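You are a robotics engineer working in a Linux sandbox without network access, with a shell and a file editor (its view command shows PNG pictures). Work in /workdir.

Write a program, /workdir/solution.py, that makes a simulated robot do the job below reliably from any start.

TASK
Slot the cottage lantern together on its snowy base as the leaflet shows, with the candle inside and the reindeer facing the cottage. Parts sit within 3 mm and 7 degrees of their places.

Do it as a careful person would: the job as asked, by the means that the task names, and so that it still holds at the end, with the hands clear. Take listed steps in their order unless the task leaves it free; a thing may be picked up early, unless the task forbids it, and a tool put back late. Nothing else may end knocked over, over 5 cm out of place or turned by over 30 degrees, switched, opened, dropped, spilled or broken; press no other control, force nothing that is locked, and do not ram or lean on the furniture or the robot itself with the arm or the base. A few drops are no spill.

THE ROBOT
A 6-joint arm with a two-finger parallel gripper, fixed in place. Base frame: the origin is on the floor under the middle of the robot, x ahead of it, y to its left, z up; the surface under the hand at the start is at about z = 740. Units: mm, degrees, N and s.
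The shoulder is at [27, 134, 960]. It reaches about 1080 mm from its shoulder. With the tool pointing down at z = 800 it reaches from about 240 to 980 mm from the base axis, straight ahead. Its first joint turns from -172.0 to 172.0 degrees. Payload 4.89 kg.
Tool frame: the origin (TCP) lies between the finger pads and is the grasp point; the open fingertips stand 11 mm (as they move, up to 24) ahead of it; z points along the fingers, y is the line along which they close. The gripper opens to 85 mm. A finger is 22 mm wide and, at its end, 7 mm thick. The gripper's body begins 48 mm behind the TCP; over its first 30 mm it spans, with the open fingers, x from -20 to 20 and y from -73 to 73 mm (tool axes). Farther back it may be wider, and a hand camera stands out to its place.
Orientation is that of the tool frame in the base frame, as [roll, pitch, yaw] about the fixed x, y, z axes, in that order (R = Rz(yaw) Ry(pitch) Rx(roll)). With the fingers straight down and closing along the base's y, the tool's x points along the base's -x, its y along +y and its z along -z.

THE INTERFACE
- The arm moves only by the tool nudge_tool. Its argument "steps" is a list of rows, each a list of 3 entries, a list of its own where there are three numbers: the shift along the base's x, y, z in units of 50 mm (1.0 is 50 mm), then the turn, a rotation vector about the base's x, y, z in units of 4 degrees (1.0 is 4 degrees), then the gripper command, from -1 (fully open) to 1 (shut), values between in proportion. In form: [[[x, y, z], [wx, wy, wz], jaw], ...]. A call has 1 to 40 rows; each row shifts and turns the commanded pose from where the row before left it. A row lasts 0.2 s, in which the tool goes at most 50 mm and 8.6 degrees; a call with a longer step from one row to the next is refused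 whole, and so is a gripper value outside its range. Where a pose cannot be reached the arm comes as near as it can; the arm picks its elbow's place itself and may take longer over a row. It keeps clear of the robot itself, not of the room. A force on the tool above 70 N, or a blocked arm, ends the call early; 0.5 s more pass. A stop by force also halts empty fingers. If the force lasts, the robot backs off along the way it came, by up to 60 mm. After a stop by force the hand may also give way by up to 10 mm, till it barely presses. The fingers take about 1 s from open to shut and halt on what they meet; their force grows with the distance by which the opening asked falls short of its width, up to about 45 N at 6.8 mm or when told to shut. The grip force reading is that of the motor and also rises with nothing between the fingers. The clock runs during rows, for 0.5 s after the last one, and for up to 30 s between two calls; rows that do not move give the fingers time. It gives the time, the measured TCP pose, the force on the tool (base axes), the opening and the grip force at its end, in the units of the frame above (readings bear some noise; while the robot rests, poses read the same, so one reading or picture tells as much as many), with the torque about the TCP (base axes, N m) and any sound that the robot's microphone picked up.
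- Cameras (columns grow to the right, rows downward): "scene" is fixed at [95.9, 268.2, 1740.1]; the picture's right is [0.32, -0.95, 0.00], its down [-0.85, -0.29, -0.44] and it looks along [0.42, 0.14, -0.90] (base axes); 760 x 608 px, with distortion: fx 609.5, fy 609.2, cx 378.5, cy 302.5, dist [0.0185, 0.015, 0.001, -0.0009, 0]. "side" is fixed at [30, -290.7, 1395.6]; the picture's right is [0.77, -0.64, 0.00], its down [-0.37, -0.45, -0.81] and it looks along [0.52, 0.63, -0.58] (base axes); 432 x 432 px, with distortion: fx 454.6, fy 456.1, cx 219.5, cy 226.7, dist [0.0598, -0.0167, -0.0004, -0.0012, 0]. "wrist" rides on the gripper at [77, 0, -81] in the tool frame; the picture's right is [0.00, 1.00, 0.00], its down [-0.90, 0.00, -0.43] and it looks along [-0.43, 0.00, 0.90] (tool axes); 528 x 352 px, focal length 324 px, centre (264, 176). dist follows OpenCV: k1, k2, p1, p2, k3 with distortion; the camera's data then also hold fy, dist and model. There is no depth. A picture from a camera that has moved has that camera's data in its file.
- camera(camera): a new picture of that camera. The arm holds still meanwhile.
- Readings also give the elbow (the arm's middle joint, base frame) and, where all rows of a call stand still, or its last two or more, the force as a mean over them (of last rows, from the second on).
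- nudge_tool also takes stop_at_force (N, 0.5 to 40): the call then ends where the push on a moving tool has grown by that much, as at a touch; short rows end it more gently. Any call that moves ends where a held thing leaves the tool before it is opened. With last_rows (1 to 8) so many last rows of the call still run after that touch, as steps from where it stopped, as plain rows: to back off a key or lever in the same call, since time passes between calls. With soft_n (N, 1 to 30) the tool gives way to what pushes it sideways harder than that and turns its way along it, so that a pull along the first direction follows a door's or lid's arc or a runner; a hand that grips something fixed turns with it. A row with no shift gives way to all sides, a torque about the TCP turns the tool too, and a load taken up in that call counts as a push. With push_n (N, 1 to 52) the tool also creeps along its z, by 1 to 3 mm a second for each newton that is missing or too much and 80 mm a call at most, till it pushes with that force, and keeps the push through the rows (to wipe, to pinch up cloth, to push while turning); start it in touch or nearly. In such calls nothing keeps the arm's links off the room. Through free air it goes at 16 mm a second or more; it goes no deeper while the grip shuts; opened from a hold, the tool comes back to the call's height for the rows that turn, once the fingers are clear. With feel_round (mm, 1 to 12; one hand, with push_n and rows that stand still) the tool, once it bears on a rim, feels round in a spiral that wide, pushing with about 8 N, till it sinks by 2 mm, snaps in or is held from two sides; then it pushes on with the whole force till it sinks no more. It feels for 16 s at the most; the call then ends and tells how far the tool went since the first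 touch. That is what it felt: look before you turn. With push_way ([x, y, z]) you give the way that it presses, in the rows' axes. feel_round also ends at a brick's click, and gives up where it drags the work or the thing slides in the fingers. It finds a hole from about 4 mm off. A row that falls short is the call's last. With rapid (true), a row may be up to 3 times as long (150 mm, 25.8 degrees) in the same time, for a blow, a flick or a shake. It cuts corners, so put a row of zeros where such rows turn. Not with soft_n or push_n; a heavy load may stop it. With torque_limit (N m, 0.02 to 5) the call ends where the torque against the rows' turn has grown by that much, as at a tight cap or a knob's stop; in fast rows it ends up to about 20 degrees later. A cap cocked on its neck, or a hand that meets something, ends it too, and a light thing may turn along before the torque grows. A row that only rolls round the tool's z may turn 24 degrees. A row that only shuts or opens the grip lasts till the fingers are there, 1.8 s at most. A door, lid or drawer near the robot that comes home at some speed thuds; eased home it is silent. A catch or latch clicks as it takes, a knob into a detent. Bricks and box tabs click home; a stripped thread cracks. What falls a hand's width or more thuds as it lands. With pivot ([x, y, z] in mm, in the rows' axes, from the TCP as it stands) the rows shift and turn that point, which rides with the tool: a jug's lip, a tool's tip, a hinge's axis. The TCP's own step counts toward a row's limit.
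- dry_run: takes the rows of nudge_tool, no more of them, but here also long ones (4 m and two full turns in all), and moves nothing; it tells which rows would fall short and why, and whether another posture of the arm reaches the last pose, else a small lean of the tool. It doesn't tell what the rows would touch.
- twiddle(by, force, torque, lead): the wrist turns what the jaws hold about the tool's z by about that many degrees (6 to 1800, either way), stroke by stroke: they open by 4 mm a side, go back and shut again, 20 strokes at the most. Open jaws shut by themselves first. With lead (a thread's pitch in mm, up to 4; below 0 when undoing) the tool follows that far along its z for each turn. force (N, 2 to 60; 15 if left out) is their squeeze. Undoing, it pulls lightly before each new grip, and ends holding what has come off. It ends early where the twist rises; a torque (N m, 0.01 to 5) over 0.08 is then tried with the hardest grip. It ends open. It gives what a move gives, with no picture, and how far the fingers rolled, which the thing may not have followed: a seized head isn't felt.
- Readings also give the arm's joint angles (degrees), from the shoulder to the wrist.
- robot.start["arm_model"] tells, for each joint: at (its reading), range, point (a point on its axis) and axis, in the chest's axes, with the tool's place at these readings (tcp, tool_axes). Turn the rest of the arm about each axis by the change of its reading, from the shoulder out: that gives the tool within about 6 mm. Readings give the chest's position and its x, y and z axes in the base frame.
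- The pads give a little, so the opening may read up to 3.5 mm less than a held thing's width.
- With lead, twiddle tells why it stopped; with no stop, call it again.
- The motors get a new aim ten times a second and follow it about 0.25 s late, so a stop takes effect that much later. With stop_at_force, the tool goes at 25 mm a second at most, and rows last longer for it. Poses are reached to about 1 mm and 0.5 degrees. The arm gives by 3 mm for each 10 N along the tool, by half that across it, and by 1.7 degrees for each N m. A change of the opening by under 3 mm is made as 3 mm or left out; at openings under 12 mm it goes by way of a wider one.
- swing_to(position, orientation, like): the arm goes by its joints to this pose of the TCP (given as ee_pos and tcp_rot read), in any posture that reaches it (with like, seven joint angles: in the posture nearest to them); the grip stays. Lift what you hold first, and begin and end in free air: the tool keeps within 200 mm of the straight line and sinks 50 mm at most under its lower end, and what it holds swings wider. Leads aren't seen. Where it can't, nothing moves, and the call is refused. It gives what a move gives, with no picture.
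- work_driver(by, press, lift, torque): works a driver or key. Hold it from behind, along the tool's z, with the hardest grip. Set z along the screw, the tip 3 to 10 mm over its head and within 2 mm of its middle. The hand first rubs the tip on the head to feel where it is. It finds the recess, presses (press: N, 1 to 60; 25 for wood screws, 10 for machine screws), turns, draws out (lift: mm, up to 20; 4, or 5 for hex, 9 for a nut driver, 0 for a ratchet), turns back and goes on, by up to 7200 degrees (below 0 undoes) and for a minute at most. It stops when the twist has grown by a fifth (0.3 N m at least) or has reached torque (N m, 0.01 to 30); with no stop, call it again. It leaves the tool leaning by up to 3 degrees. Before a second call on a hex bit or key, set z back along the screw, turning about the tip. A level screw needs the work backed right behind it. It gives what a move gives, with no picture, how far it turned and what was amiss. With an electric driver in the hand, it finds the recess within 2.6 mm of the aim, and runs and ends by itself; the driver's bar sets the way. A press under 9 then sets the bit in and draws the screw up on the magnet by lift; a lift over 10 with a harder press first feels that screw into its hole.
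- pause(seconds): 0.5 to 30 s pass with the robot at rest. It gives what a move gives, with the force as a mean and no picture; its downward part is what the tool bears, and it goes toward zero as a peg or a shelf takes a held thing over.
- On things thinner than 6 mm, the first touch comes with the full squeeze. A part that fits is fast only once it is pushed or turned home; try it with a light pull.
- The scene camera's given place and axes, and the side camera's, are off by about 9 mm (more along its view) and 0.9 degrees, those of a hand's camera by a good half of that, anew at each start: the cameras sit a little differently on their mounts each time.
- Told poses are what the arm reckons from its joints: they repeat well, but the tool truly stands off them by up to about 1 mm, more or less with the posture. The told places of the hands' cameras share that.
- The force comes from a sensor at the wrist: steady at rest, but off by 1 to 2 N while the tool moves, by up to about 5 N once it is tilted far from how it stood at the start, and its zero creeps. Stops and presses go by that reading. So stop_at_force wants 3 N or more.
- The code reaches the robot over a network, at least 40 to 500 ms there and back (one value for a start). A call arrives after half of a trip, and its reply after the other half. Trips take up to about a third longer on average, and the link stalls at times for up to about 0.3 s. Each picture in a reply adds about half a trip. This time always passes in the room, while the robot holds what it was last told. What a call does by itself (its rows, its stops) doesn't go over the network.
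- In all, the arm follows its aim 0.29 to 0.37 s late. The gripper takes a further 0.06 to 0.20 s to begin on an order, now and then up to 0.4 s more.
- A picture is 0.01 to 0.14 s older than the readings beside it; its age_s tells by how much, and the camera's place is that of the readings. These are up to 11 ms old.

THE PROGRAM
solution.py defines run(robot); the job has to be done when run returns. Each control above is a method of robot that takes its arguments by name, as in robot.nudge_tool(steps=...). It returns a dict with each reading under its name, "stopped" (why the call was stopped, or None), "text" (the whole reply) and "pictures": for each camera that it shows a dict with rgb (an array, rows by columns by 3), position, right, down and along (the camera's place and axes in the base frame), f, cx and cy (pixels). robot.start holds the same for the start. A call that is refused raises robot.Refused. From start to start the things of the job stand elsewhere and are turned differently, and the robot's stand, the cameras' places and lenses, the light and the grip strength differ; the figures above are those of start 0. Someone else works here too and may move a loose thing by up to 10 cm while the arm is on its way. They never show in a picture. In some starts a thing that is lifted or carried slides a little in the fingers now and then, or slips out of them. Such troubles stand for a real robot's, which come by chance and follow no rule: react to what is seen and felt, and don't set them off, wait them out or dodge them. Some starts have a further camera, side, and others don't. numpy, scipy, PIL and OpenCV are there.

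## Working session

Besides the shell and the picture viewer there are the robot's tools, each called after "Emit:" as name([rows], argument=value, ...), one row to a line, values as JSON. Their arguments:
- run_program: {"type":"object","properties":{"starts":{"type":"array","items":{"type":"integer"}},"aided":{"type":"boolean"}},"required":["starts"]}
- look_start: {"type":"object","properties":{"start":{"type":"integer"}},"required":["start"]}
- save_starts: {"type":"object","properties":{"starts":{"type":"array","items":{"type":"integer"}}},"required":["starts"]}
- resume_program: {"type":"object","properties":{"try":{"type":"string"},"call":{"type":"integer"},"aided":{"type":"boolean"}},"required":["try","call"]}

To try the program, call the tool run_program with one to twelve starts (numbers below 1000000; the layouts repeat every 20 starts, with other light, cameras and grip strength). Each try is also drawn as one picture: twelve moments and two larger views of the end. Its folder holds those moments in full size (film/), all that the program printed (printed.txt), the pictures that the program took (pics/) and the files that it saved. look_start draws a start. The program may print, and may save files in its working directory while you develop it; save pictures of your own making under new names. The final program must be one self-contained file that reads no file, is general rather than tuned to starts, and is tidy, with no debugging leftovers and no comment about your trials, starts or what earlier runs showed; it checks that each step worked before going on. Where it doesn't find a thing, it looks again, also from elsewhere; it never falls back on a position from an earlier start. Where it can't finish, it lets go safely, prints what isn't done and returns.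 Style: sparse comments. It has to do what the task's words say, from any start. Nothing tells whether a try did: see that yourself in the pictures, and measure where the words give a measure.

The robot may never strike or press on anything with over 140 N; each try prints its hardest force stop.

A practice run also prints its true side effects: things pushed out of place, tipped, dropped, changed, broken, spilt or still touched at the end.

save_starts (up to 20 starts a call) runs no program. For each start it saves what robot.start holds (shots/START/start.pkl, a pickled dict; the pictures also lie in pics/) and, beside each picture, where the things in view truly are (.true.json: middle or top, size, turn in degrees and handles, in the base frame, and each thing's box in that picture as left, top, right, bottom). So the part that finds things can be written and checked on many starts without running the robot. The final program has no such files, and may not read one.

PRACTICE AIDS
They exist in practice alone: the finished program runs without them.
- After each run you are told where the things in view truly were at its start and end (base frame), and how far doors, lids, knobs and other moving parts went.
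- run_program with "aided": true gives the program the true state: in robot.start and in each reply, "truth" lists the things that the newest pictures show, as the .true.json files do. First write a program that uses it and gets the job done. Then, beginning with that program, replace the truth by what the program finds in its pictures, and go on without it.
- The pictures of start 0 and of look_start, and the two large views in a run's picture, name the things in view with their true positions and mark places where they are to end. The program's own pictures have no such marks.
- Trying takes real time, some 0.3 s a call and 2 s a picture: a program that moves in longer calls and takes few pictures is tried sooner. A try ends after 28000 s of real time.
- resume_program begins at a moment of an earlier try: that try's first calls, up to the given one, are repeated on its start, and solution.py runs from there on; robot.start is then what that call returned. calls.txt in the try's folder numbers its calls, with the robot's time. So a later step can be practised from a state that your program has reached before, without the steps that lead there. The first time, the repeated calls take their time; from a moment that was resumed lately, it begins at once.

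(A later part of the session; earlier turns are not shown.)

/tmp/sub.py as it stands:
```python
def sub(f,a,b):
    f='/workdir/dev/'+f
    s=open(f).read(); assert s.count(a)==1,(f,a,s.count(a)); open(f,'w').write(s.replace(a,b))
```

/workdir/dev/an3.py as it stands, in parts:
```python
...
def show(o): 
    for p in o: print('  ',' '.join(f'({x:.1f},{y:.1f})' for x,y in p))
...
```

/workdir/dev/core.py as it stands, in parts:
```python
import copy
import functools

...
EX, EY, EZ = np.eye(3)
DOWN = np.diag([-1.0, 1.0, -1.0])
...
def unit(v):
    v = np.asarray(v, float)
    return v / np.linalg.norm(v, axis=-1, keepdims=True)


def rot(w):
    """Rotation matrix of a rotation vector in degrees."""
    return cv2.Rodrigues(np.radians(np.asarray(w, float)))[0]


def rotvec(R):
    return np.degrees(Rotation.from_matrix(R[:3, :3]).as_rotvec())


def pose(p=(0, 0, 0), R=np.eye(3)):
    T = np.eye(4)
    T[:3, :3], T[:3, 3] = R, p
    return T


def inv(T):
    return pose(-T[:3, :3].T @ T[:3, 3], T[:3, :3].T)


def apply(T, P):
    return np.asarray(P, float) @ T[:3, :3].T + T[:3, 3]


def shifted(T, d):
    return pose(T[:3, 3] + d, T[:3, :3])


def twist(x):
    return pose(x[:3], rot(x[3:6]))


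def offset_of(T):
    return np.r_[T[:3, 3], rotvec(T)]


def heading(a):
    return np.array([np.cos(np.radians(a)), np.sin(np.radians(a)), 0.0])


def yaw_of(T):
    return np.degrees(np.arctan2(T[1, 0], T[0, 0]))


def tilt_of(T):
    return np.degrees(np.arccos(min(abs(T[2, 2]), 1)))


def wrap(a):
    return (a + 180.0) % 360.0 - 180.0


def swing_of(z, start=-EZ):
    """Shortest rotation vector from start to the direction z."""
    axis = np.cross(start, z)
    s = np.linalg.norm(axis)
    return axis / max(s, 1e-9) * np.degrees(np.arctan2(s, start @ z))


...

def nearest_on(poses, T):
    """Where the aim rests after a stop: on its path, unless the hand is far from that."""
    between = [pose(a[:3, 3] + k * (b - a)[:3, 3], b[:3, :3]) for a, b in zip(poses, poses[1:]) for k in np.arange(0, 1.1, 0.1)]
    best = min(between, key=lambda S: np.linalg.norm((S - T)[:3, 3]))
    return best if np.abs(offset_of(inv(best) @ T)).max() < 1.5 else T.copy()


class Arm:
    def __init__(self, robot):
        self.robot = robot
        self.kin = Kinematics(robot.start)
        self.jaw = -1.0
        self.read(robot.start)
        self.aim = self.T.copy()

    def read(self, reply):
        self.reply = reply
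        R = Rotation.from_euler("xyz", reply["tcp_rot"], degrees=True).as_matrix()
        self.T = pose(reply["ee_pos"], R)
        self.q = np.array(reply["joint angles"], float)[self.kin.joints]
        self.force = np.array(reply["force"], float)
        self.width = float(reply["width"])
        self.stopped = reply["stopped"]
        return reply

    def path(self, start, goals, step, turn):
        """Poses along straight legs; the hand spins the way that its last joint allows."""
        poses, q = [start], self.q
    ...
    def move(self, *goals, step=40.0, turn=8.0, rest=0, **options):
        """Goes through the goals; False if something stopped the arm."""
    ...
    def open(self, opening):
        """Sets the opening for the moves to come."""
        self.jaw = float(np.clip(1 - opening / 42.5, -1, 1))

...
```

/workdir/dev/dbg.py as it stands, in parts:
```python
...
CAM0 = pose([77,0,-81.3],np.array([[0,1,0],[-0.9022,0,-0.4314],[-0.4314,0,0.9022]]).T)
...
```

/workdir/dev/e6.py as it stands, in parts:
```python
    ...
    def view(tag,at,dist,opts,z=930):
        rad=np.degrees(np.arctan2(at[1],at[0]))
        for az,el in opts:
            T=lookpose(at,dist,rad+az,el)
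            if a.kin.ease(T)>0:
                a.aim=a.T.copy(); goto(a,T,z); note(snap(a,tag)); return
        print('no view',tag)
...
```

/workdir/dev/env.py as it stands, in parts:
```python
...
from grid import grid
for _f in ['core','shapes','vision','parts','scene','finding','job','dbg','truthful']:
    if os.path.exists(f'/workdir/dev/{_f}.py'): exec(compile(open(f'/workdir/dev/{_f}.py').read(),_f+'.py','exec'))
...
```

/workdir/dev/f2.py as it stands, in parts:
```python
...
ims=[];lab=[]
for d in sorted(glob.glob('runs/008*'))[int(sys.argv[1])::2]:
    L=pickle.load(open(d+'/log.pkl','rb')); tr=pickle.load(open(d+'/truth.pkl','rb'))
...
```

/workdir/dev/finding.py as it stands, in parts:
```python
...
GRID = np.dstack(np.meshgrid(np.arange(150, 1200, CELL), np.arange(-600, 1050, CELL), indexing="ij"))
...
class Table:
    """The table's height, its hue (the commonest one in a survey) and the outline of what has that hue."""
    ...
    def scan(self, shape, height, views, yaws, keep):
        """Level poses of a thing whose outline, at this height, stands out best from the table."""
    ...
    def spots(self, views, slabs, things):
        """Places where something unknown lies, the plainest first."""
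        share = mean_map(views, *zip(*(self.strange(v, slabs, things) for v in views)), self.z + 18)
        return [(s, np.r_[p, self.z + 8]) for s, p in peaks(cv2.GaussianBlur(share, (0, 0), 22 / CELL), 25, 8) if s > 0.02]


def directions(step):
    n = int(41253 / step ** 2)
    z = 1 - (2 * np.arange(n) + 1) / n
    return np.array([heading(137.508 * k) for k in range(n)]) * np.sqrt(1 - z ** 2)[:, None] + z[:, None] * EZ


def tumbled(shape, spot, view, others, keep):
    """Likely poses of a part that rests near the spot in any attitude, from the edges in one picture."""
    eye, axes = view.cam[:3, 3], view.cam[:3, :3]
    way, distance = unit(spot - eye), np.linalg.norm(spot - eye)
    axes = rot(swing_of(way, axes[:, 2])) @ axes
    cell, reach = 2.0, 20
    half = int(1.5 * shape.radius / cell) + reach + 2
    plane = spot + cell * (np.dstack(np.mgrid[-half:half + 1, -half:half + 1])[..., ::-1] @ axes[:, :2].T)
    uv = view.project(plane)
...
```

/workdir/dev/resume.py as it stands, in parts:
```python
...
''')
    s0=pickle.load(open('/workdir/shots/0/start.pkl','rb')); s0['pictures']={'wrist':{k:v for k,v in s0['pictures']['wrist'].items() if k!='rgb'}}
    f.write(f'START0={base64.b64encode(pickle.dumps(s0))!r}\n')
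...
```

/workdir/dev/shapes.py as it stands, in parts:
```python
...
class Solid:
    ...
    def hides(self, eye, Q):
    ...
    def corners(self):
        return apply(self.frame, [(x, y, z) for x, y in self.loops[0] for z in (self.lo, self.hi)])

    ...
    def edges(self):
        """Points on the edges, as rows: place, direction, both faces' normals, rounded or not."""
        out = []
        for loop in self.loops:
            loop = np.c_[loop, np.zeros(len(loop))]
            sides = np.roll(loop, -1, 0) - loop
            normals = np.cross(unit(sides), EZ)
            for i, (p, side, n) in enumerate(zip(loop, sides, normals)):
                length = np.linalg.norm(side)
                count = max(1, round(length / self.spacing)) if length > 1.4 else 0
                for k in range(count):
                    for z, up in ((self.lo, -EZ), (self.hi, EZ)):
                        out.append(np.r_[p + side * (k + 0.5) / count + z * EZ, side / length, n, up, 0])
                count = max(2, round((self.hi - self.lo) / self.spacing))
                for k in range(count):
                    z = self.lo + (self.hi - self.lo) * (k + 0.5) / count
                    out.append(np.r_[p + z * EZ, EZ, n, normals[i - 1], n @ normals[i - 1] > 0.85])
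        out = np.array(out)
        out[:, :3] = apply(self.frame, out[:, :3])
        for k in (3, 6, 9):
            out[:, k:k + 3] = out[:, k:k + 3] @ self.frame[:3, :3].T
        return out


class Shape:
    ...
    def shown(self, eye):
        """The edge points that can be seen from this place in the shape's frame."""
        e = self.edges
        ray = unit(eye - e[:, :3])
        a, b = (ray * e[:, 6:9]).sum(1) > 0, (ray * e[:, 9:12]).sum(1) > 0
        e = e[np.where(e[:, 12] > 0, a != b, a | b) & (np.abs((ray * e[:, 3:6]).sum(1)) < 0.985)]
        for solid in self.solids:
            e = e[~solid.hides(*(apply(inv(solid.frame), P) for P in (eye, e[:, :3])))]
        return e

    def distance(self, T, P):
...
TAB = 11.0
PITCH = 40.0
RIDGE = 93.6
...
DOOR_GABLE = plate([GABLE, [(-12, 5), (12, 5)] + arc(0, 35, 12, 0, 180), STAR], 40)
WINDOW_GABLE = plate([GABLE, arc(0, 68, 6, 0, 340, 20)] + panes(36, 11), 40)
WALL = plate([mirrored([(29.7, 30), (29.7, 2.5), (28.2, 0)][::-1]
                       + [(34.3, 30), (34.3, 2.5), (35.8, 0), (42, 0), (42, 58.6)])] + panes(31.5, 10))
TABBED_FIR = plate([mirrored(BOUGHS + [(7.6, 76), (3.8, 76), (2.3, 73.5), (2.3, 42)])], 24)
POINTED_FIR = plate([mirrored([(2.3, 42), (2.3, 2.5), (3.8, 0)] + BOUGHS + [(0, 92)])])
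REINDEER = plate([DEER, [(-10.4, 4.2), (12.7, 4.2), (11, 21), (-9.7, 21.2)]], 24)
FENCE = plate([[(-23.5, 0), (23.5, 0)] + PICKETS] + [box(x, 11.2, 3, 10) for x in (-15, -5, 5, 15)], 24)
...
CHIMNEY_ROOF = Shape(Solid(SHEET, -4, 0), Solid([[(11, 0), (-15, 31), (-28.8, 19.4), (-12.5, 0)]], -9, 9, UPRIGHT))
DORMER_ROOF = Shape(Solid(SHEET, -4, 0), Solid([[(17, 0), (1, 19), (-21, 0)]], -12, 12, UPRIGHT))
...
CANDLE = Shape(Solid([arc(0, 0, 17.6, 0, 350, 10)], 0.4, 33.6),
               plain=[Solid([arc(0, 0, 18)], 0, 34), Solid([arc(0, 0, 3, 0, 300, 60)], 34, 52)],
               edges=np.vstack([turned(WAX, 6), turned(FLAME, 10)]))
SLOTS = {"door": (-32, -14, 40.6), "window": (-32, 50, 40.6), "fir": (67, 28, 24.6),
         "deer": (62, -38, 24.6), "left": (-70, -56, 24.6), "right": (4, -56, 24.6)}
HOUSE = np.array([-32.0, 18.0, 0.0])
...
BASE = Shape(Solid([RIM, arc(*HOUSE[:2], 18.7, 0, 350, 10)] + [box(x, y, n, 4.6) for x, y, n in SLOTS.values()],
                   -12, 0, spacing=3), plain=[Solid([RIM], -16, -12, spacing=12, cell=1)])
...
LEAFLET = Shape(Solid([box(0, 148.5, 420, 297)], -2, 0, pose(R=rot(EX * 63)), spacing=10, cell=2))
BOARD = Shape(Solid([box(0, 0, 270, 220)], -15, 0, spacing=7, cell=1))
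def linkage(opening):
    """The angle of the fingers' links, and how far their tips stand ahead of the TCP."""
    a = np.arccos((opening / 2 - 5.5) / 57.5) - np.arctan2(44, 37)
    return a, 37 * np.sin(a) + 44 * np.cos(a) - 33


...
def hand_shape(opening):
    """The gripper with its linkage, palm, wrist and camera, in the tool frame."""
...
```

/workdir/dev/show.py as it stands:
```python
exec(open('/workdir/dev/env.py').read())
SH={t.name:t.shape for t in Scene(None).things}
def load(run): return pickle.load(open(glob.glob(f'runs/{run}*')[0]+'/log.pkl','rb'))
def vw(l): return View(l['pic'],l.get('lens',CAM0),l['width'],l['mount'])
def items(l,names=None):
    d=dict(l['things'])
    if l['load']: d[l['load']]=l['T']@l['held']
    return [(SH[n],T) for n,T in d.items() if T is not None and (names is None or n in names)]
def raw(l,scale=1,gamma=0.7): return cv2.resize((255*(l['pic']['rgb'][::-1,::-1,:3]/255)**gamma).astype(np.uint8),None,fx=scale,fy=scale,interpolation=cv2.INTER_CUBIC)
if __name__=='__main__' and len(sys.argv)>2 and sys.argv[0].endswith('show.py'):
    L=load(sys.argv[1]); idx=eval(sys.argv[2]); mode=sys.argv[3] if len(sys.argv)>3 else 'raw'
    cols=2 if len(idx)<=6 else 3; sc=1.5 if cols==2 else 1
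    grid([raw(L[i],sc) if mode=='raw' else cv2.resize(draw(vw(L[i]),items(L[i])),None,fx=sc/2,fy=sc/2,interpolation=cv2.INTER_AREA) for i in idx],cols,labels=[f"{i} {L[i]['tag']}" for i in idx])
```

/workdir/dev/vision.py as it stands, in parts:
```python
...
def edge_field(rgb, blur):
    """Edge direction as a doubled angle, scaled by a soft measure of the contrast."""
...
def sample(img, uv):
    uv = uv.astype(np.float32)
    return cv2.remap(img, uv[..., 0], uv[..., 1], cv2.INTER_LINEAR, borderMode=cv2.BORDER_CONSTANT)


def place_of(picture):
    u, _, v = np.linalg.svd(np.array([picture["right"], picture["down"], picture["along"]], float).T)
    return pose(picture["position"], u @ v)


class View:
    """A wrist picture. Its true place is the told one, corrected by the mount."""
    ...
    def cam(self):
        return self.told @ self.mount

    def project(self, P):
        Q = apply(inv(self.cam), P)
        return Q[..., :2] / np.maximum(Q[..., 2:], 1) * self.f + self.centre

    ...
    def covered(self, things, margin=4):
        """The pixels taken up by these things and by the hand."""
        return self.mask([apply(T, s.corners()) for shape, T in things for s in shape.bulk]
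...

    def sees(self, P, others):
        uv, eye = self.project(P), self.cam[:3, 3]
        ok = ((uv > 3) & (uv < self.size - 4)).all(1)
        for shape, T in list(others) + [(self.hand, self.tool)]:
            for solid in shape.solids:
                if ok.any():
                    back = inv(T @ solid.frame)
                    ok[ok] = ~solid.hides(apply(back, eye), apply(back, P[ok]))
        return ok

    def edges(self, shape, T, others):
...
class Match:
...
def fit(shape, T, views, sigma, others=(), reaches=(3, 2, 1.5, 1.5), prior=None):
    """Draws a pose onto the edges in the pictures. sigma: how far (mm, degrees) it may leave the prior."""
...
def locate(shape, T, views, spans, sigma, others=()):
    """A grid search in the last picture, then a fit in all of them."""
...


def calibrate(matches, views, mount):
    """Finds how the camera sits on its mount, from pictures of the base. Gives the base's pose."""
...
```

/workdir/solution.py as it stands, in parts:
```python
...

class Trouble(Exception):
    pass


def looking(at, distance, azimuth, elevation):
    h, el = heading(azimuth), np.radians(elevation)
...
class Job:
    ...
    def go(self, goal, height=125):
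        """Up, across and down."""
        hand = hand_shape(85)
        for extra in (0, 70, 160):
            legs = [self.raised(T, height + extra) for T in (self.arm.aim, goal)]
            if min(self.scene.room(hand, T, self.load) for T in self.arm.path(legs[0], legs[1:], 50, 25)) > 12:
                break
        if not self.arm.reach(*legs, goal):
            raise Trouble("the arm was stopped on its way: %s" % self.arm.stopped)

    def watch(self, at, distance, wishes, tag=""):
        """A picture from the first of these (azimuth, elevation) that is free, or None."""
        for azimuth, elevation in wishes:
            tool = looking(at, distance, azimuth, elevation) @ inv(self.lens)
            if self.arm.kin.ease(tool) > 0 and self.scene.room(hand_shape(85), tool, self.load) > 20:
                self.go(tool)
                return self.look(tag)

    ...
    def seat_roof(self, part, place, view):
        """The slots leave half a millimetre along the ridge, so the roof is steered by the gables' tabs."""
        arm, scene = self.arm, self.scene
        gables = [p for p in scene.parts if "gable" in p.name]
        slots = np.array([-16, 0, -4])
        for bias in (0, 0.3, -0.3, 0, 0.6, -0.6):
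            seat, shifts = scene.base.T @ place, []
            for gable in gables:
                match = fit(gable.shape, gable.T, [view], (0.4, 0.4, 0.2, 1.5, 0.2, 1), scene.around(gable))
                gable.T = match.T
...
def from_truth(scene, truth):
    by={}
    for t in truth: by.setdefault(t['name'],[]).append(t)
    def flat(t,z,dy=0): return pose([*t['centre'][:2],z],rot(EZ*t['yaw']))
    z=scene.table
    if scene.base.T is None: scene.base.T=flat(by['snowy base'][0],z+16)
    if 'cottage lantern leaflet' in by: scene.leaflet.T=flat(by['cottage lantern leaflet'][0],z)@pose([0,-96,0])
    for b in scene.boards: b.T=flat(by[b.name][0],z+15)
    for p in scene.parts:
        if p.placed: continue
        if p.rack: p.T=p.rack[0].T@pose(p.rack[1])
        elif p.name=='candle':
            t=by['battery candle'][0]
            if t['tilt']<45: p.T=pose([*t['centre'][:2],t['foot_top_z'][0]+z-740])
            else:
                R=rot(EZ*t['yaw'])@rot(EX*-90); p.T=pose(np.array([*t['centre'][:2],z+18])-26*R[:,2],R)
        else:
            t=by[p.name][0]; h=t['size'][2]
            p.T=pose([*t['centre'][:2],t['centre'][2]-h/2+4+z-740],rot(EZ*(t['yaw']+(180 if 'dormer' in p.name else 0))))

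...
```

View /workdir/v/a.jpg

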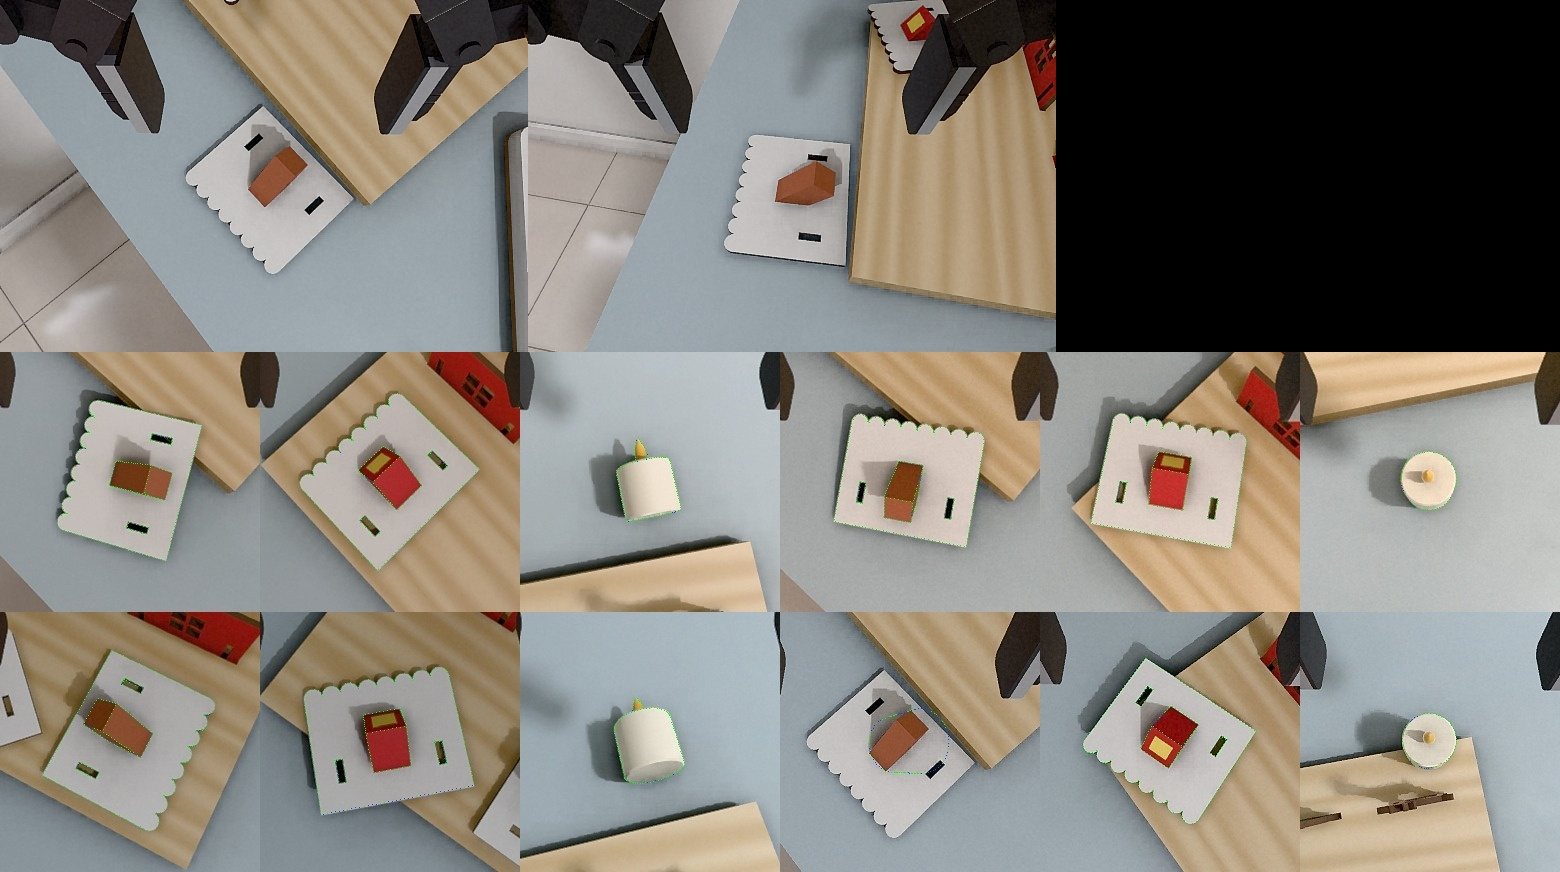

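```bash
cd /workdir; cat > dev/f3.py <<'E'
exec(open('/workdir/dev/show.py').read())
d='runs/008_start30'
L=pickle.load(open(d+'/log.pkl','rb')); tr=pickle.load(open(d+'/truth.pkl','rb'))
mount=np.eye(4)
vs=[View(l['pic'],CAM0,l['width'],mount) for l in L if l['tag']=='base']
b=tr[('snowy base',0)]; T=pose(np.array(b['centre'])+[0,0,8],rot(EZ*b['yaw']))
Tb=calibrate([locate(BASE,T,[v],(10,10,10,0,0,3),[20]*6) for v in vs],vs,mount)
n='chimney roof'
vs=[View(l['pic'],CAM0,l['width'],mount) for l in L if l['tag']==n]
t=tr[(n,0)]; T=pose([*t['centre'][:2],744],rot(EZ*t['yaw']))
m=fit(CHIMNEY_ROOF,T,vs,[20]*6,(),(10,6,3,2,1.5,1.5)); print(m.share,m.count); T=m.T
for z in (740,744,748,756):
  for v in vs:
    c=tumbled(CHIMNEY_ROOF,np.r_[t['centre'][:2],z],v,[],14)
    print(z,[(int(np.linalg.norm(rotvec(inv(T)@S))),int(np.linalg.norm((T-S)[:3,3]))) for S in c[:8]])
    print('   ',[round(fit(CHIMNEY_ROOF,S,vs,[20]*6,(),(10,6,3)).share,2) for S in c])
E
python3 dev/f3.py
```

```text
0.9373996789727127 623
740 [(132, 61), (162, 64), (131, 56), (121, 59), (110, 65), (112, 63), (103, 65), (104, 63)]
    [np.float64(0.48), np.float64(0.48), np.float64(0.43), np.float64(0.57), np.float64(0.48), np.float64(0.49), np.float64(0.54), np.float64(0.43), np.float64(0.47), np.float64(0.54), np.float64(0.52), np.float64(0.46), np.float64(0.45), np.float64(0.49)]
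740 [(137, 79), (148, 77), (94, 57), (173, 57), (97, 74), (94, 71), (177, 58), (118, 67)]
    [np.float64(0.37), np.float64(0.44), np.float64(0.54), np.float64(0.4), np.float64(0.38), np.float64(0.49), np.float64(0.44), np.float64(0.56), np.float64(0.45), np.float64(0.47), np.float64(0.38), np.float64(0.38), np.float64(0.38), np.float64(0.43)]
744 [(162, 68), (132, 64), (132, 59), (98, 63), (121, 61), (104, 62), (110, 68), (103, 68)]
    [np.float64(0.44), np.float64(0.42), np.float64(0.39), np.float64(0.55), np.float64(0.52), np.float64(0.44), np.float64(0.5), np.float64(0.53), np.float64(0.49), np.float64(0.44), np.float64(0.52), np.float64(0.45), np.float64(0.51), np.float64(0.41)]
744 [(94, 60), (148, 80), (137, 79), (94, 75), (109, 75), (116, 65), (126, 69), (91, 66)]
    [np.float64(0.58), np.float64(0.47), np.float64(0.38), np.float64(0.4), np.float64(0.36), np.float64(0.46), np.float64(0.43), np.float64(0.44), np.float64(0.53), np.float64(0.33), np.float64(0.4), np.float64(0.41), np.float64(0.33), np.float64(0.42)]
748 [(162, 72), (98, 67), (132, 67), (98, 67), (104, 66), (121, 64), (132, 60), (173, 67)]
    [np.float64(0.44), np.float64(0.47), np.float64(0.47), np.float64(0.53), np.float64(0.45), np.float64(0.42), np.float64(0.48), np.float64(0.45), np.float64(0.44), np.float64(0.46), np.float64(0.45), np.float64(0.45), np.float64(0.47), np.float64(0.49)]
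748 [(94, 63), (138, 85), (116, 68), (94, 78), (127, 73), (91, 69), (127, 77), (118, 73)]
    [np.float64(0.52), np.float64(0.34), np.float64(0.44), np.float64(0.42), np.float64(0.37), np.float64(0.38), np.float64(0.33), np.float64(0.54), np.float64(0.36), np.float64(0.32), np.float64(0.42), np.float64(0.35), np.float64(0.4), np.float64(0.4)]
756 [(98, 72), (98, 72), (161, 77), (105, 77), (104, 77), (125, 67), (107, 79), (101, 80)]
    [np.float64(0.46), np.float64(0.5), np.float64(0.46), np.float64(0.46), np.float64(0.5), np.float64(0.4), np.float64(0.46), np.float64(0.39), np.float64(0.41), np.float64(0.43), np.float64(0.44), np.float64(0.54), np.float64(0.43), np.float64(0.42)]
756 [(138, 89), (117, 73), (93, 72), (95, 85), (91, 79), (86, 75), (175, 71), (108, 85)]
    [np.float64(0.37), np.float64(0.4), np.float64(0.5), np.float64(0.37), np.float64(0.4), np.float64(0.36), np.float64(0.44), np.float64(0.33), np.float64(0.33), np.float64(0.5), np.float64(0.34), np.float64(0.32), np.float64(0.48), np.float64(0.32)]
```

```bash
cd /workdir; python3 - <<'E'
exec(open('/tmp/sub.py').read())
s=open('dev/finding.py').read()
i=s.index('def tumbled'); 
s=s[:i]+'''def unexplained(view, things):
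    """The pixels that show neither the hand nor an edge of these things."""
    free = np.float32(~view.covered([], 2))
    for shape, T in things:
        P, n = view.edges(shape, T, things)
        half = 0.6 * shape.solids[0].spacing * view.f / np.linalg.norm(apply(T, P) - view.cam[:3, 3], axis=1, keepdims=True)
        uv, along = view.project(apply(T, P)), half * n[:, ::-1] * [1, -1]
        cv2.polylines(free, list(np.int32(np.round(np.stack([uv - along, uv + along], 1)))), False, 0, 3)
    return free


def tumbled(shape, spot, view, others, keep):
    """Likely poses of a part that rests near the spot in any attitude, from the edges in one picture."""
    eye, axes = view.cam[:3, 3], view.cam[:3, :3]
    way, distance = unit(spot - eye), np.linalg.norm(spot - eye)
    axes = rot(swing_of(way, axes[:, 2])) @ axes
    cell, reach = 2.0, 20
    half = int(1.5 * shape.radius / cell) + reach + 2
    plane = spot + cell * (np.dstack(np.mgrid[-half:half + 1, -half:half + 1])[..., ::-1] @ axes[:, :2].T)
    uv = view.project(plane)
    free = cv2.erode(sample(unexplained(view, others), uv), np.ones((2, 2)))[..., None]
    field = cv2.GaussianBlur(edge_field(2 * sample(cv2.GaussianBlur(view.rgb, (0, 0), 1.0), uv), 0.3) * free, (0, 0), 1.1)
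    maps = np.array([field @ np.float32(heading(30 * k)[:2]) for k in range(12)])
    windows = np.lib.stride_tricks.sliding_window_view(maps, (2 * reach + 1,) * 2, (1, 2))
    spins = np.array([rot(EZ * a) for a in range(0, 360, 6)])
    hull, found = np.vstack([s.corners() for s in shape.bulk]) - shape.middle, []
    for d in directions(11):
        R = rot(swing_of(EZ, d))
        e = shape.shown(shape.middle - distance * d)
        e = e[np.unique(np.round(e[:, :3] @ R.T / 3) @ [1, 1000, 0], return_index=True)[1]]
        weight = np.sqrt(len(e))
        e = e[np.linspace(0, len(e) - 1, 90).astype(int)]
        Q, along = (e[:, :3] - shape.middle) @ R.T, e[:, 3:6] @ R.T
        for k, S in enumerate(spins):
            turn = axes @ S @ R
            depth = distance + (hull @ turn[2]).min() / -way[2]
            at = (Q @ S.T)[:, :2] * (distance / cell / np.maximum(depth + Q[:, 2:], distance / 1.5))
            col, row = np.round(at).astype(int).T + half - reach
            kind = np.round(np.arctan2(along[:, 1], along[:, 0]) * 12 / np.pi + 0.4 * k + 6).astype(int) % 12
            scores = windows[kind, row, col].sum(0)
            i, j = np.unravel_index(scores.argmax(), scores.shape)
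            centre = eye + (plane[half - reach + i, half - reach + j] - eye) * depth / distance
            found.append((weight * scores[i, j], pose(centre - turn @ shape.middle, turn)))
    best = []
    for _, T in sorted(found, key=lambda f: -f[0])[:30 * keep]:
        if len(best) < keep and all(np.abs(shape.distance(S, apply(T, shape.points[::7]))).max() > 7 for S in best):
            best.append(T)
    return best


def find_at(shape, spot, views, others):
    """The best match of a part near the spot, in all the pictures."""
    sigma = [20] * 5 + [0.1 if shape is CANDLE else 20]
    starts = [T for view in views for T in tumbled(shape, spot, view, others, 20)]
    rough = [fit(shape, T, views, sigma, others, (10, 6, 3)) for T in starts]
    fine = [fit(shape, m.T, views, sigma, others) for m in sorted(rough, key=lambda m: -m.worth)[:8]]
    return max(fine, key=lambda m: m.worth)
'''
open('dev/finding.py','w').write(s)
E
sed -i 's/round(fit(CHIMNEY_ROOF,S,vs,\[20\]\*6,(),(10,6,3)).share,2)/int(100*fit(CHIMNEY_ROOF,S,vs,[20]*6,(),(10,6,3)).share)/' dev/f3.py; python3 dev/f3.py
python3 - <<'E'
exec(open('/workdir/dev/show.py').read())
for r in ('012_start1/','012_start8','012_start11','012_start12','012_start13','012_start4','012_start6','012_start7','012_start2'):
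    L=pickle.load(open('runs/'+r+'/log.pkl','rb')); print(r,[(i,l['tag']) for i,l in enumerate(L) if 'dropped' in l['tag']])
E
```

```text
0.9373996789727127 623
740 [(154, 66), (5, 6), (7, 6), (110, 65), (113, 64), (159, 67), (168, 62), (18, 14)]
    [46, 91, 91, 48, 49, 45, 55, 85, 51, 49, 92, 45, 47, 45]
740 [(118, 67), (102, 75), (99, 72), (139, 76), (94, 60), (3, 6), (95, 74), (172, 70)]
    [53, 46, 37, 36, 56, 91, 40, 44, 91, 40, 46, 46, 47, 84]
744 [(154, 69), (7, 10), (110, 68), (5, 10), (160, 70), (168, 65), (169, 60), (173, 64)]
    [41, 91, 49, 91, 48, 48, 53, 51, 51, 45, 61, 45, 50, 45]
744 [(118, 70), (99, 76), (138, 82), (102, 78), (94, 63), (126, 69), (172, 72), (148, 81)]
    [53, 34, 41, 44, 51, 41, 42, 40, 44, 56, 64, 91, 47, 44]
748 [(154, 72), (168, 67), (160, 74), (7, 14), (113, 71), (5, 14), (104, 70), (147, 72)]
    [43, 44, 47, 91, 45, 91, 47, 49, 45, 51, 44, 39, 42, 47]
748 [(99, 78), (118, 73), (138, 85), (102, 81), (127, 73), (94, 64), (149, 84), (172, 75)]
    [36, 55, 38, 41, 34, 53, 36, 49, 39, 45, 54, 39, 43, 45]
756 [(154, 81), (169, 69), (168, 73), (104, 77), (110, 80), (158, 79), (173, 72), (160, 80)]
    [39, 51, 44, 50, 45, 48, 44, 42, 41, 45, 89, 41, 45, 45]
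756 [(175, 71), (172, 71), (99, 84), (119, 79), (137, 91), (149, 90), (99, 82), (93, 74)]
    [40, 41, 35, 54, 36, 40, 40, 47, 35, 35, 46, 30, 33, 46]
012_start1/ [(87, 'dropped left fence'), (88, 'dropped left fence'), (89, 'dropped left fence')]
012_start8 [(19, 'dropped door gable'), (20, 'dropped door gable'), (21, 'dropped door gable')]
012_start11 [(30, 'dropped left wall'), (31, 'dropped left wall'), (32, 'dropped left wall'), (42, 'dropped dormer roof'), (43, 'dropped dormer roof'), (44, 'dropped dormer roof')]
012_start12 []
012_start13 []
012_start4 []
012_start6 []
012_start7 []
012_start2 []
```

```bash
cd /workdir; mkdir -p old; cp dev/{core,shapes,vision,finding,parts,scene,job}.py old/; python3 - <<'E'
exec(open('/tmp/sub.py').read())
# ---- core: slip detection
sub('core.py','''def nearest_on(poses, T):''','''class Trouble(Exception):
    """A step didn't work."""


def nearest_on(poses, T):''')
sub('core.py','''        self.jaw = -1.0
        self.read(robot.start)''','''        self.jaw, self.least = -1.0, None
        self.read(robot.start)''')
sub('core.py','''        self.stopped = reply["stopped"]
        return reply
''','''        self.stopped = reply["stopped"]
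        if self.least and (self.width < self.least or "left the tool" in (self.stopped or "")):
            self.least, self.aim = None, self.T.copy()
            raise Trouble("it slipped out of the fingers")
''')
sub('core.py','''class Arm:
''','''class Arm:
    """least: while something is held, the opening below which it is gone."""

''')
# ---- shapes: moved shapes, occlusion
sub('shapes.py','''        out = np.array(out)
        out[:, :3] = apply(self.frame, out[:, :3])
        for k in (3, 6, 9):
            out[:, k:k + 3] = out[:, k:k + 3] @ self.frame[:3, :3].T
        return out
''','''        return moved_edges(np.array(out), self.frame)


def moved_edges(e, T):
    return np.c_[apply(T, e[:, :3]), (e[:, 3:12].reshape(-1, 3, 3) @ T[:3, :3].T).reshape(-1, 9), e[:, 12]]


def unhidden(eye, P, things):
    """Which of the points none of the things hides from the eye."""
    ok = np.ones(len(P), bool)
    for shape, T in things:
        for solid in shape.solids:
            if ok.any():
                back = inv(T @ solid.frame)
                ok[ok] = ~solid.hides(apply(back, eye), apply(back, P[ok]))
    return ok
''')
sub('shapes.py','''        for solid in self.solids:
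            e = e[~solid.hides(*(apply(inv(solid.frame), P) for P in (eye, e[:, :3])))]
        return e
''','''        return e[unhidden(eye, e[:, :3], [(self, np.eye(4))])]

    def moved(self, T):
        shape = copy.copy(self)
        shape.solids, shape.bulk = ([s.moved(T) for s in solids] for solids in (self.solids, self.bulk))
        shape.edges, shape.points, shape.middle = moved_edges(self.edges, T), apply(T, self.points), apply(T, self.middle)
        return shape
''')
sub('vision.py','''        uv, eye = self.project(P), self.cam[:3, 3]
        ok = ((uv > 3) & (uv < self.size - 4)).all(1)
        for shape, T in list(others) + [(self.hand, self.tool)]:
            for solid in shape.solids:
                if ok.any():
                    back = inv(T @ solid.frame)
                    ok[ok] = ~solid.hides(apply(back, eye), apply(back, P[ok]))
        return ok
''','''        uv = self.project(P)
        ok = ((uv > 3) & (uv < self.size - 4)).all(1)
        ok[ok] = unhidden(self.cam[:3, 3], P[ok], list(others) + [(self.hand, self.tool)])
        return ok
''')
sub('finding.py','''def find_at(shape, spot, views, others):
    """The best match of a part near the spot, in all the pictures."""
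    sigma = [20] * 5 + [0.1 if shape is CANDLE else 20]
    starts = [T for view in views for T in tumbled(shape, spot, view, others, 20)]
    rough = [fit(shape, T, views, sigma, others, (10, 6, 3)) for T in starts]
    fine = [fit(shape, m.T, views, sigma, others) for m in sorted(rough, key=lambda m: -m.worth)[:8]]
    return max(fine, key=lambda m: m.worth)
''','''def find_at(shape, spot, views, others, gap):
    """The best match of a part near the spot. gap tells how far a pose floats or is sunk into things."""
    def ranked(matches, slack):
        return sorted((m for m in matches if abs(gap(m.T)) < slack), key=lambda m: -m.worth)

    sigma = [20] * 5 + [0.1 if shape is CANDLE else 20]
    starts = [T for view in views for T in tumbled(shape, spot, view, others, 20)]
    rough = ranked((fit(shape, T, views, sigma, others, (10, 6, 3)) for T in starts), 10)
    return (ranked((fit(shape, m.T, views, sigma, others) for m in rough[:8]), 5) + [Match(None)])[0]
''')
E
cat > dev/parts.py <<'E'


# ---------------------------------------------------------------- the kit

HALF_TURN = pose(R=rot(EZ * 180))


class Thing:
    def __init__(self, name, shape):
        self.name, self.shape, self.T = name, shape, None

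    @property
    def centre(self):
        return apply(self.T, self.shape.middle)


def lift_of(tool):
    """The steepest way up that runs between the pads."""
    return unit(EZ - tool[2, 1] * tool[:3, 1])


class Grip:
    """G: the tool's pose in the part's frame. A pinch holds a plate's edges with the pads' corners."""

    def __init__(self, G, width, cost=0.0, pinch=False):
        self.G, self.width, self.cost, self.pinch = G, width, cost, pinch

    def way(self, tool):
        """The way along which the open hand comes and goes."""
        return -tool[:3, 2] if self.pinch else lift_of(tool)


def grips(width, spots, leans=(0, 15, -15, 30, -30, 45, -45), turn=0, flipped=0, cost=0):
    """Grips that close along the part's y (turn 90: its x), with a spot (x, z) 12 mm behind the fingertips."""
    found = []
    for rank, (x, z) in enumerate(spots):
        for lean in leans:
            R = rot(EY * lean) @ DOWN
            G = pose(R=rot(EZ * turn)) @ pose((x, 0, z) - (linkage(width)[1] - 12) * R[:, 2], R)
            found += [Grip(G, width, cost + rank / 2), Grip(G @ HALF_TURN, width, cost + rank / 2 + flipped)]
    return found


def face_grips(shape):
    """Grips on a plate's faces from all round, where the pads find enough to hold."""
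    pad, found = [(x, 0, z) for x in (-8, 0, 8) for z in (0, 7, 14, 21)], []
    for lean in range(0, 360, 15):
        out = rot(EY * lean) @ EZ
        edge = ((shape.points - shape.middle) @ out).max()
        for cost, inset in enumerate((32, 20, 8)):
            spot = shape.middle + out * max(edge - inset, 0)
            found += grips(4, [spot[::2]], [lean], cost=2 * cost)
    return [g for g in found if (shape.distance(inv(g.G), pad) < 0).sum() > 3]


def pinches(spans, up=EZ):
    """Grips for a plate that lies flat, at each (width, x, z); most lean toward its side that is to be up."""
    found = []
    for rank, (width, x, z) in enumerate(spans):
        for face in (EY, -EY):
            for slant in (40, 30, 20, 0, -30):
                c, s = heading(slant)[:2]
                across, along = c * up - s * face, -c * face - s * up
                corner = np.array([x, 0, z]) - 1.2 * face + 1.5 * np.sign(slant) * up
                G = pose(corner - 11 * np.sign(slant) * across - linkage(width)[1] * along,
                         np.array([across, np.cross(along, across), along]).T)
                found += [Grip(G @ S, width, rank + abs(slant) / 8, True) for S in (np.eye(4), HALF_TURN)]
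    return found


class Part(Thing):
    """place: where it belongs on the base. depth: the length of its way in. snag: the lowest height at which it
    can be caught on that way. holds: the grips that it is put in with. spares: further ones to pick it up with.
    turns: those about z that leave it alike. rack: its board and its place there."""

    def __init__(self, name, shape, place, depth, snag, holds, spares=(), turns=(0, 180), rack=None):
        super().__init__(name, shape)
        self.place, self.depth, self.snag, self.rack = place, depth, snag, rack
        self.holds, self.spares = holds, holds + list(spares) + (face_grips(shape) if rack else [])
        self.turns = [pose(R=rot(EZ * a)) for a in turns]
        self.is_roof = shape in (DORMER_ROOF, CHIMNEY_ROOF)
        self.placed = False

    def alike(self):
        """The poses that look like its own; for a lying candle, those with a level y."""
        if self.shape is not CANDLE or tilt_of(self.T) < 45:
            return [self.T @ S for S in self.turns]
        z = self.T[:3, 2]
        return [pose(self.T[:3, 3], np.array([np.cross(y, z), y, z]).T) for y in unit(np.cross([EZ, -EZ], z))]

    def attitudes(self):
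        """The ways in which it can rest, the handiest first."""
        on_end = [[rot(EY * 90), rot(EY * -90)]] if self.shape in (WALL, DOOR_GABLE, WINDOW_GABLE) else []
        return [[np.eye(3)]] + on_end + [[rot(EX * 90), rot(EX * -90)]] * bool(self.rack)

    def slack(self):
        """How far (mm, degrees) a fit may move it."""
        if tilt_of(self.T) < 4 and not self.is_roof:
            return (5, 5, 0.5, 1, 0.5, 0.1 if self.shape is CANDLE else 5)
        return (5, 5, 5, 6, 6, 0.1 if self.shape is CANDLE else 6)


def on_base(x, y, yaw=0):
    return pose((x, y, 0), rot(EZ * yaw))


def on_gables(yaw):
    R = rot(EZ * yaw) @ rot(EY * PITCH)
    return pose(HOUSE + RIDGE * EZ + R @ (41, 0, 4), R)


def kit(walls, garden):
    """The parts in the leaflet's order."""
    slot = {name: on_base(x, y) for name, (x, y, _) in SLOTS.items()}
    left, right = (on_base(HOUSE[0] + x, HOUSE[1], 90) for x in (-38, 38))
    candle = grips(36, [(0, 28), (2, 31), (3, 34)], (0, 15, 30, 45, 50, 55, 60))
    gable = TAB, 8.5, grips(4, [(0, 48), (0, 58), (0, 68)]), pinches([(56.4, 0, 78), (68.4, 0, 64)])
    wall = 59, 25, grips(4, [(0, 35), (0, 42)]), [
        g for side in (1, -1) for g in pinches([(58.6, side * x, 29.3) for x in (8, 20, -8)], side * EX)]
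    boughs = pinches([(46, 0, 30), (34, 0, 55)])
    fence = TAB, 8.5, grips(47, [(0, 18), (0, 21)], (15, -15, 30, -30), 90), pinches([(47, 0, 16)])
    dormer = grips(24, [(1, 14), (1, 16), (1, 18)], (-20, -10, -30, 0, -40), flipped=30)
    chimney = grips(18, [(-12, 18), (-15, 22)], (-20, -10, -30, 0, -40), flipped=30)
    return [
        Part("candle", CANDLE, pose(HOUSE - 12 * EZ), 12, 8.5, candle, turns=range(0, 360, 30)),
        Part("door gable", DOOR_GABLE, slot["door"], *gable, rack=(walls, (65, 82, 0))),
        Part("window gable", WINDOW_GABLE, slot["window"], *gable, rack=(walls, (-65, 82, 0))),
        Part("left wall", WALL, left, *wall, rack=(walls, (65, 30, -12))),
        Part("right wall", WALL, right, *wall, rack=(walls, (-65, 30, -12))),
        Part("dormer roof", DORMER_ROOF, on_gables(180), 7, 4.5, dormer, turns=(0,)),
        Part("chimney roof", CHIMNEY_ROOF, on_gables(0), 7, 4.5, chimney, turns=(0,)),
        Part("tabbed fir half", TABBED_FIR, slot["fir"], TAB, 8.5, grips(4, [(0, 30), (0, 46)]), boughs,
             rack=(garden, (-88, 70, 0))),
        Part("pointed fir half", POINTED_FIR, slot["fir"] @ on_base(0, 0, 90), 76, 30,
             grips(4, [(18, 30), (20, 40), (18, 54)], (0, 15, 30, 45)), boughs, rack=(garden, (0, 70, -12))),
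        Part("reindeer", REINDEER, slot["deer"], TAB, 8.5, grips(4, [(-6, 22), (-3, 32)]), pinches([(31, 0.9, 21)]),
             (0,), (garden, (87.5, 70, 0))),
        Part("left fence", FENCE, slot["left"], *fence, rack=(garden, (-50, 0, 0))),
        Part("right fence", FENCE, slot["right"], *fence, rack=(garden, (50, 0, 0)))]
E
cat > dev/scene.py <<'E'


# ---------------------------------------------------------------- the table top

OPEN = 12
WORST = 70.0


def lean_cost(tool):
    return (tilt_of(tool) / 20) ** 2 if tool[2, 2] < -0.3 else np.inf


class Scene:
    """What stands where, and which poses of the hand are free."""

    def __init__(self, kin):
        self.kin, self.table = kin, 740.0
        self.base, self.leaflet = Thing("base", BASE), Thing("leaflet", LEAFLET)
        self.boards = [Thing("wall board", BOARD), Thing("garden board", BOARD)]
        self.parts = kit(*self.boards)
        self.things = [self.base, self.leaflet] + self.boards + self.parts

    def known(self, skip=None):
        return [t for t in self.things if t is not skip and t.T is not None]

    def around(self, p, skip=None, reach=260):
        """The shapes and poses of the things near a point."""
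        return [(t.shape, t.T) for t in self.known(skip) if np.linalg.norm(t.centre - p) < reach]

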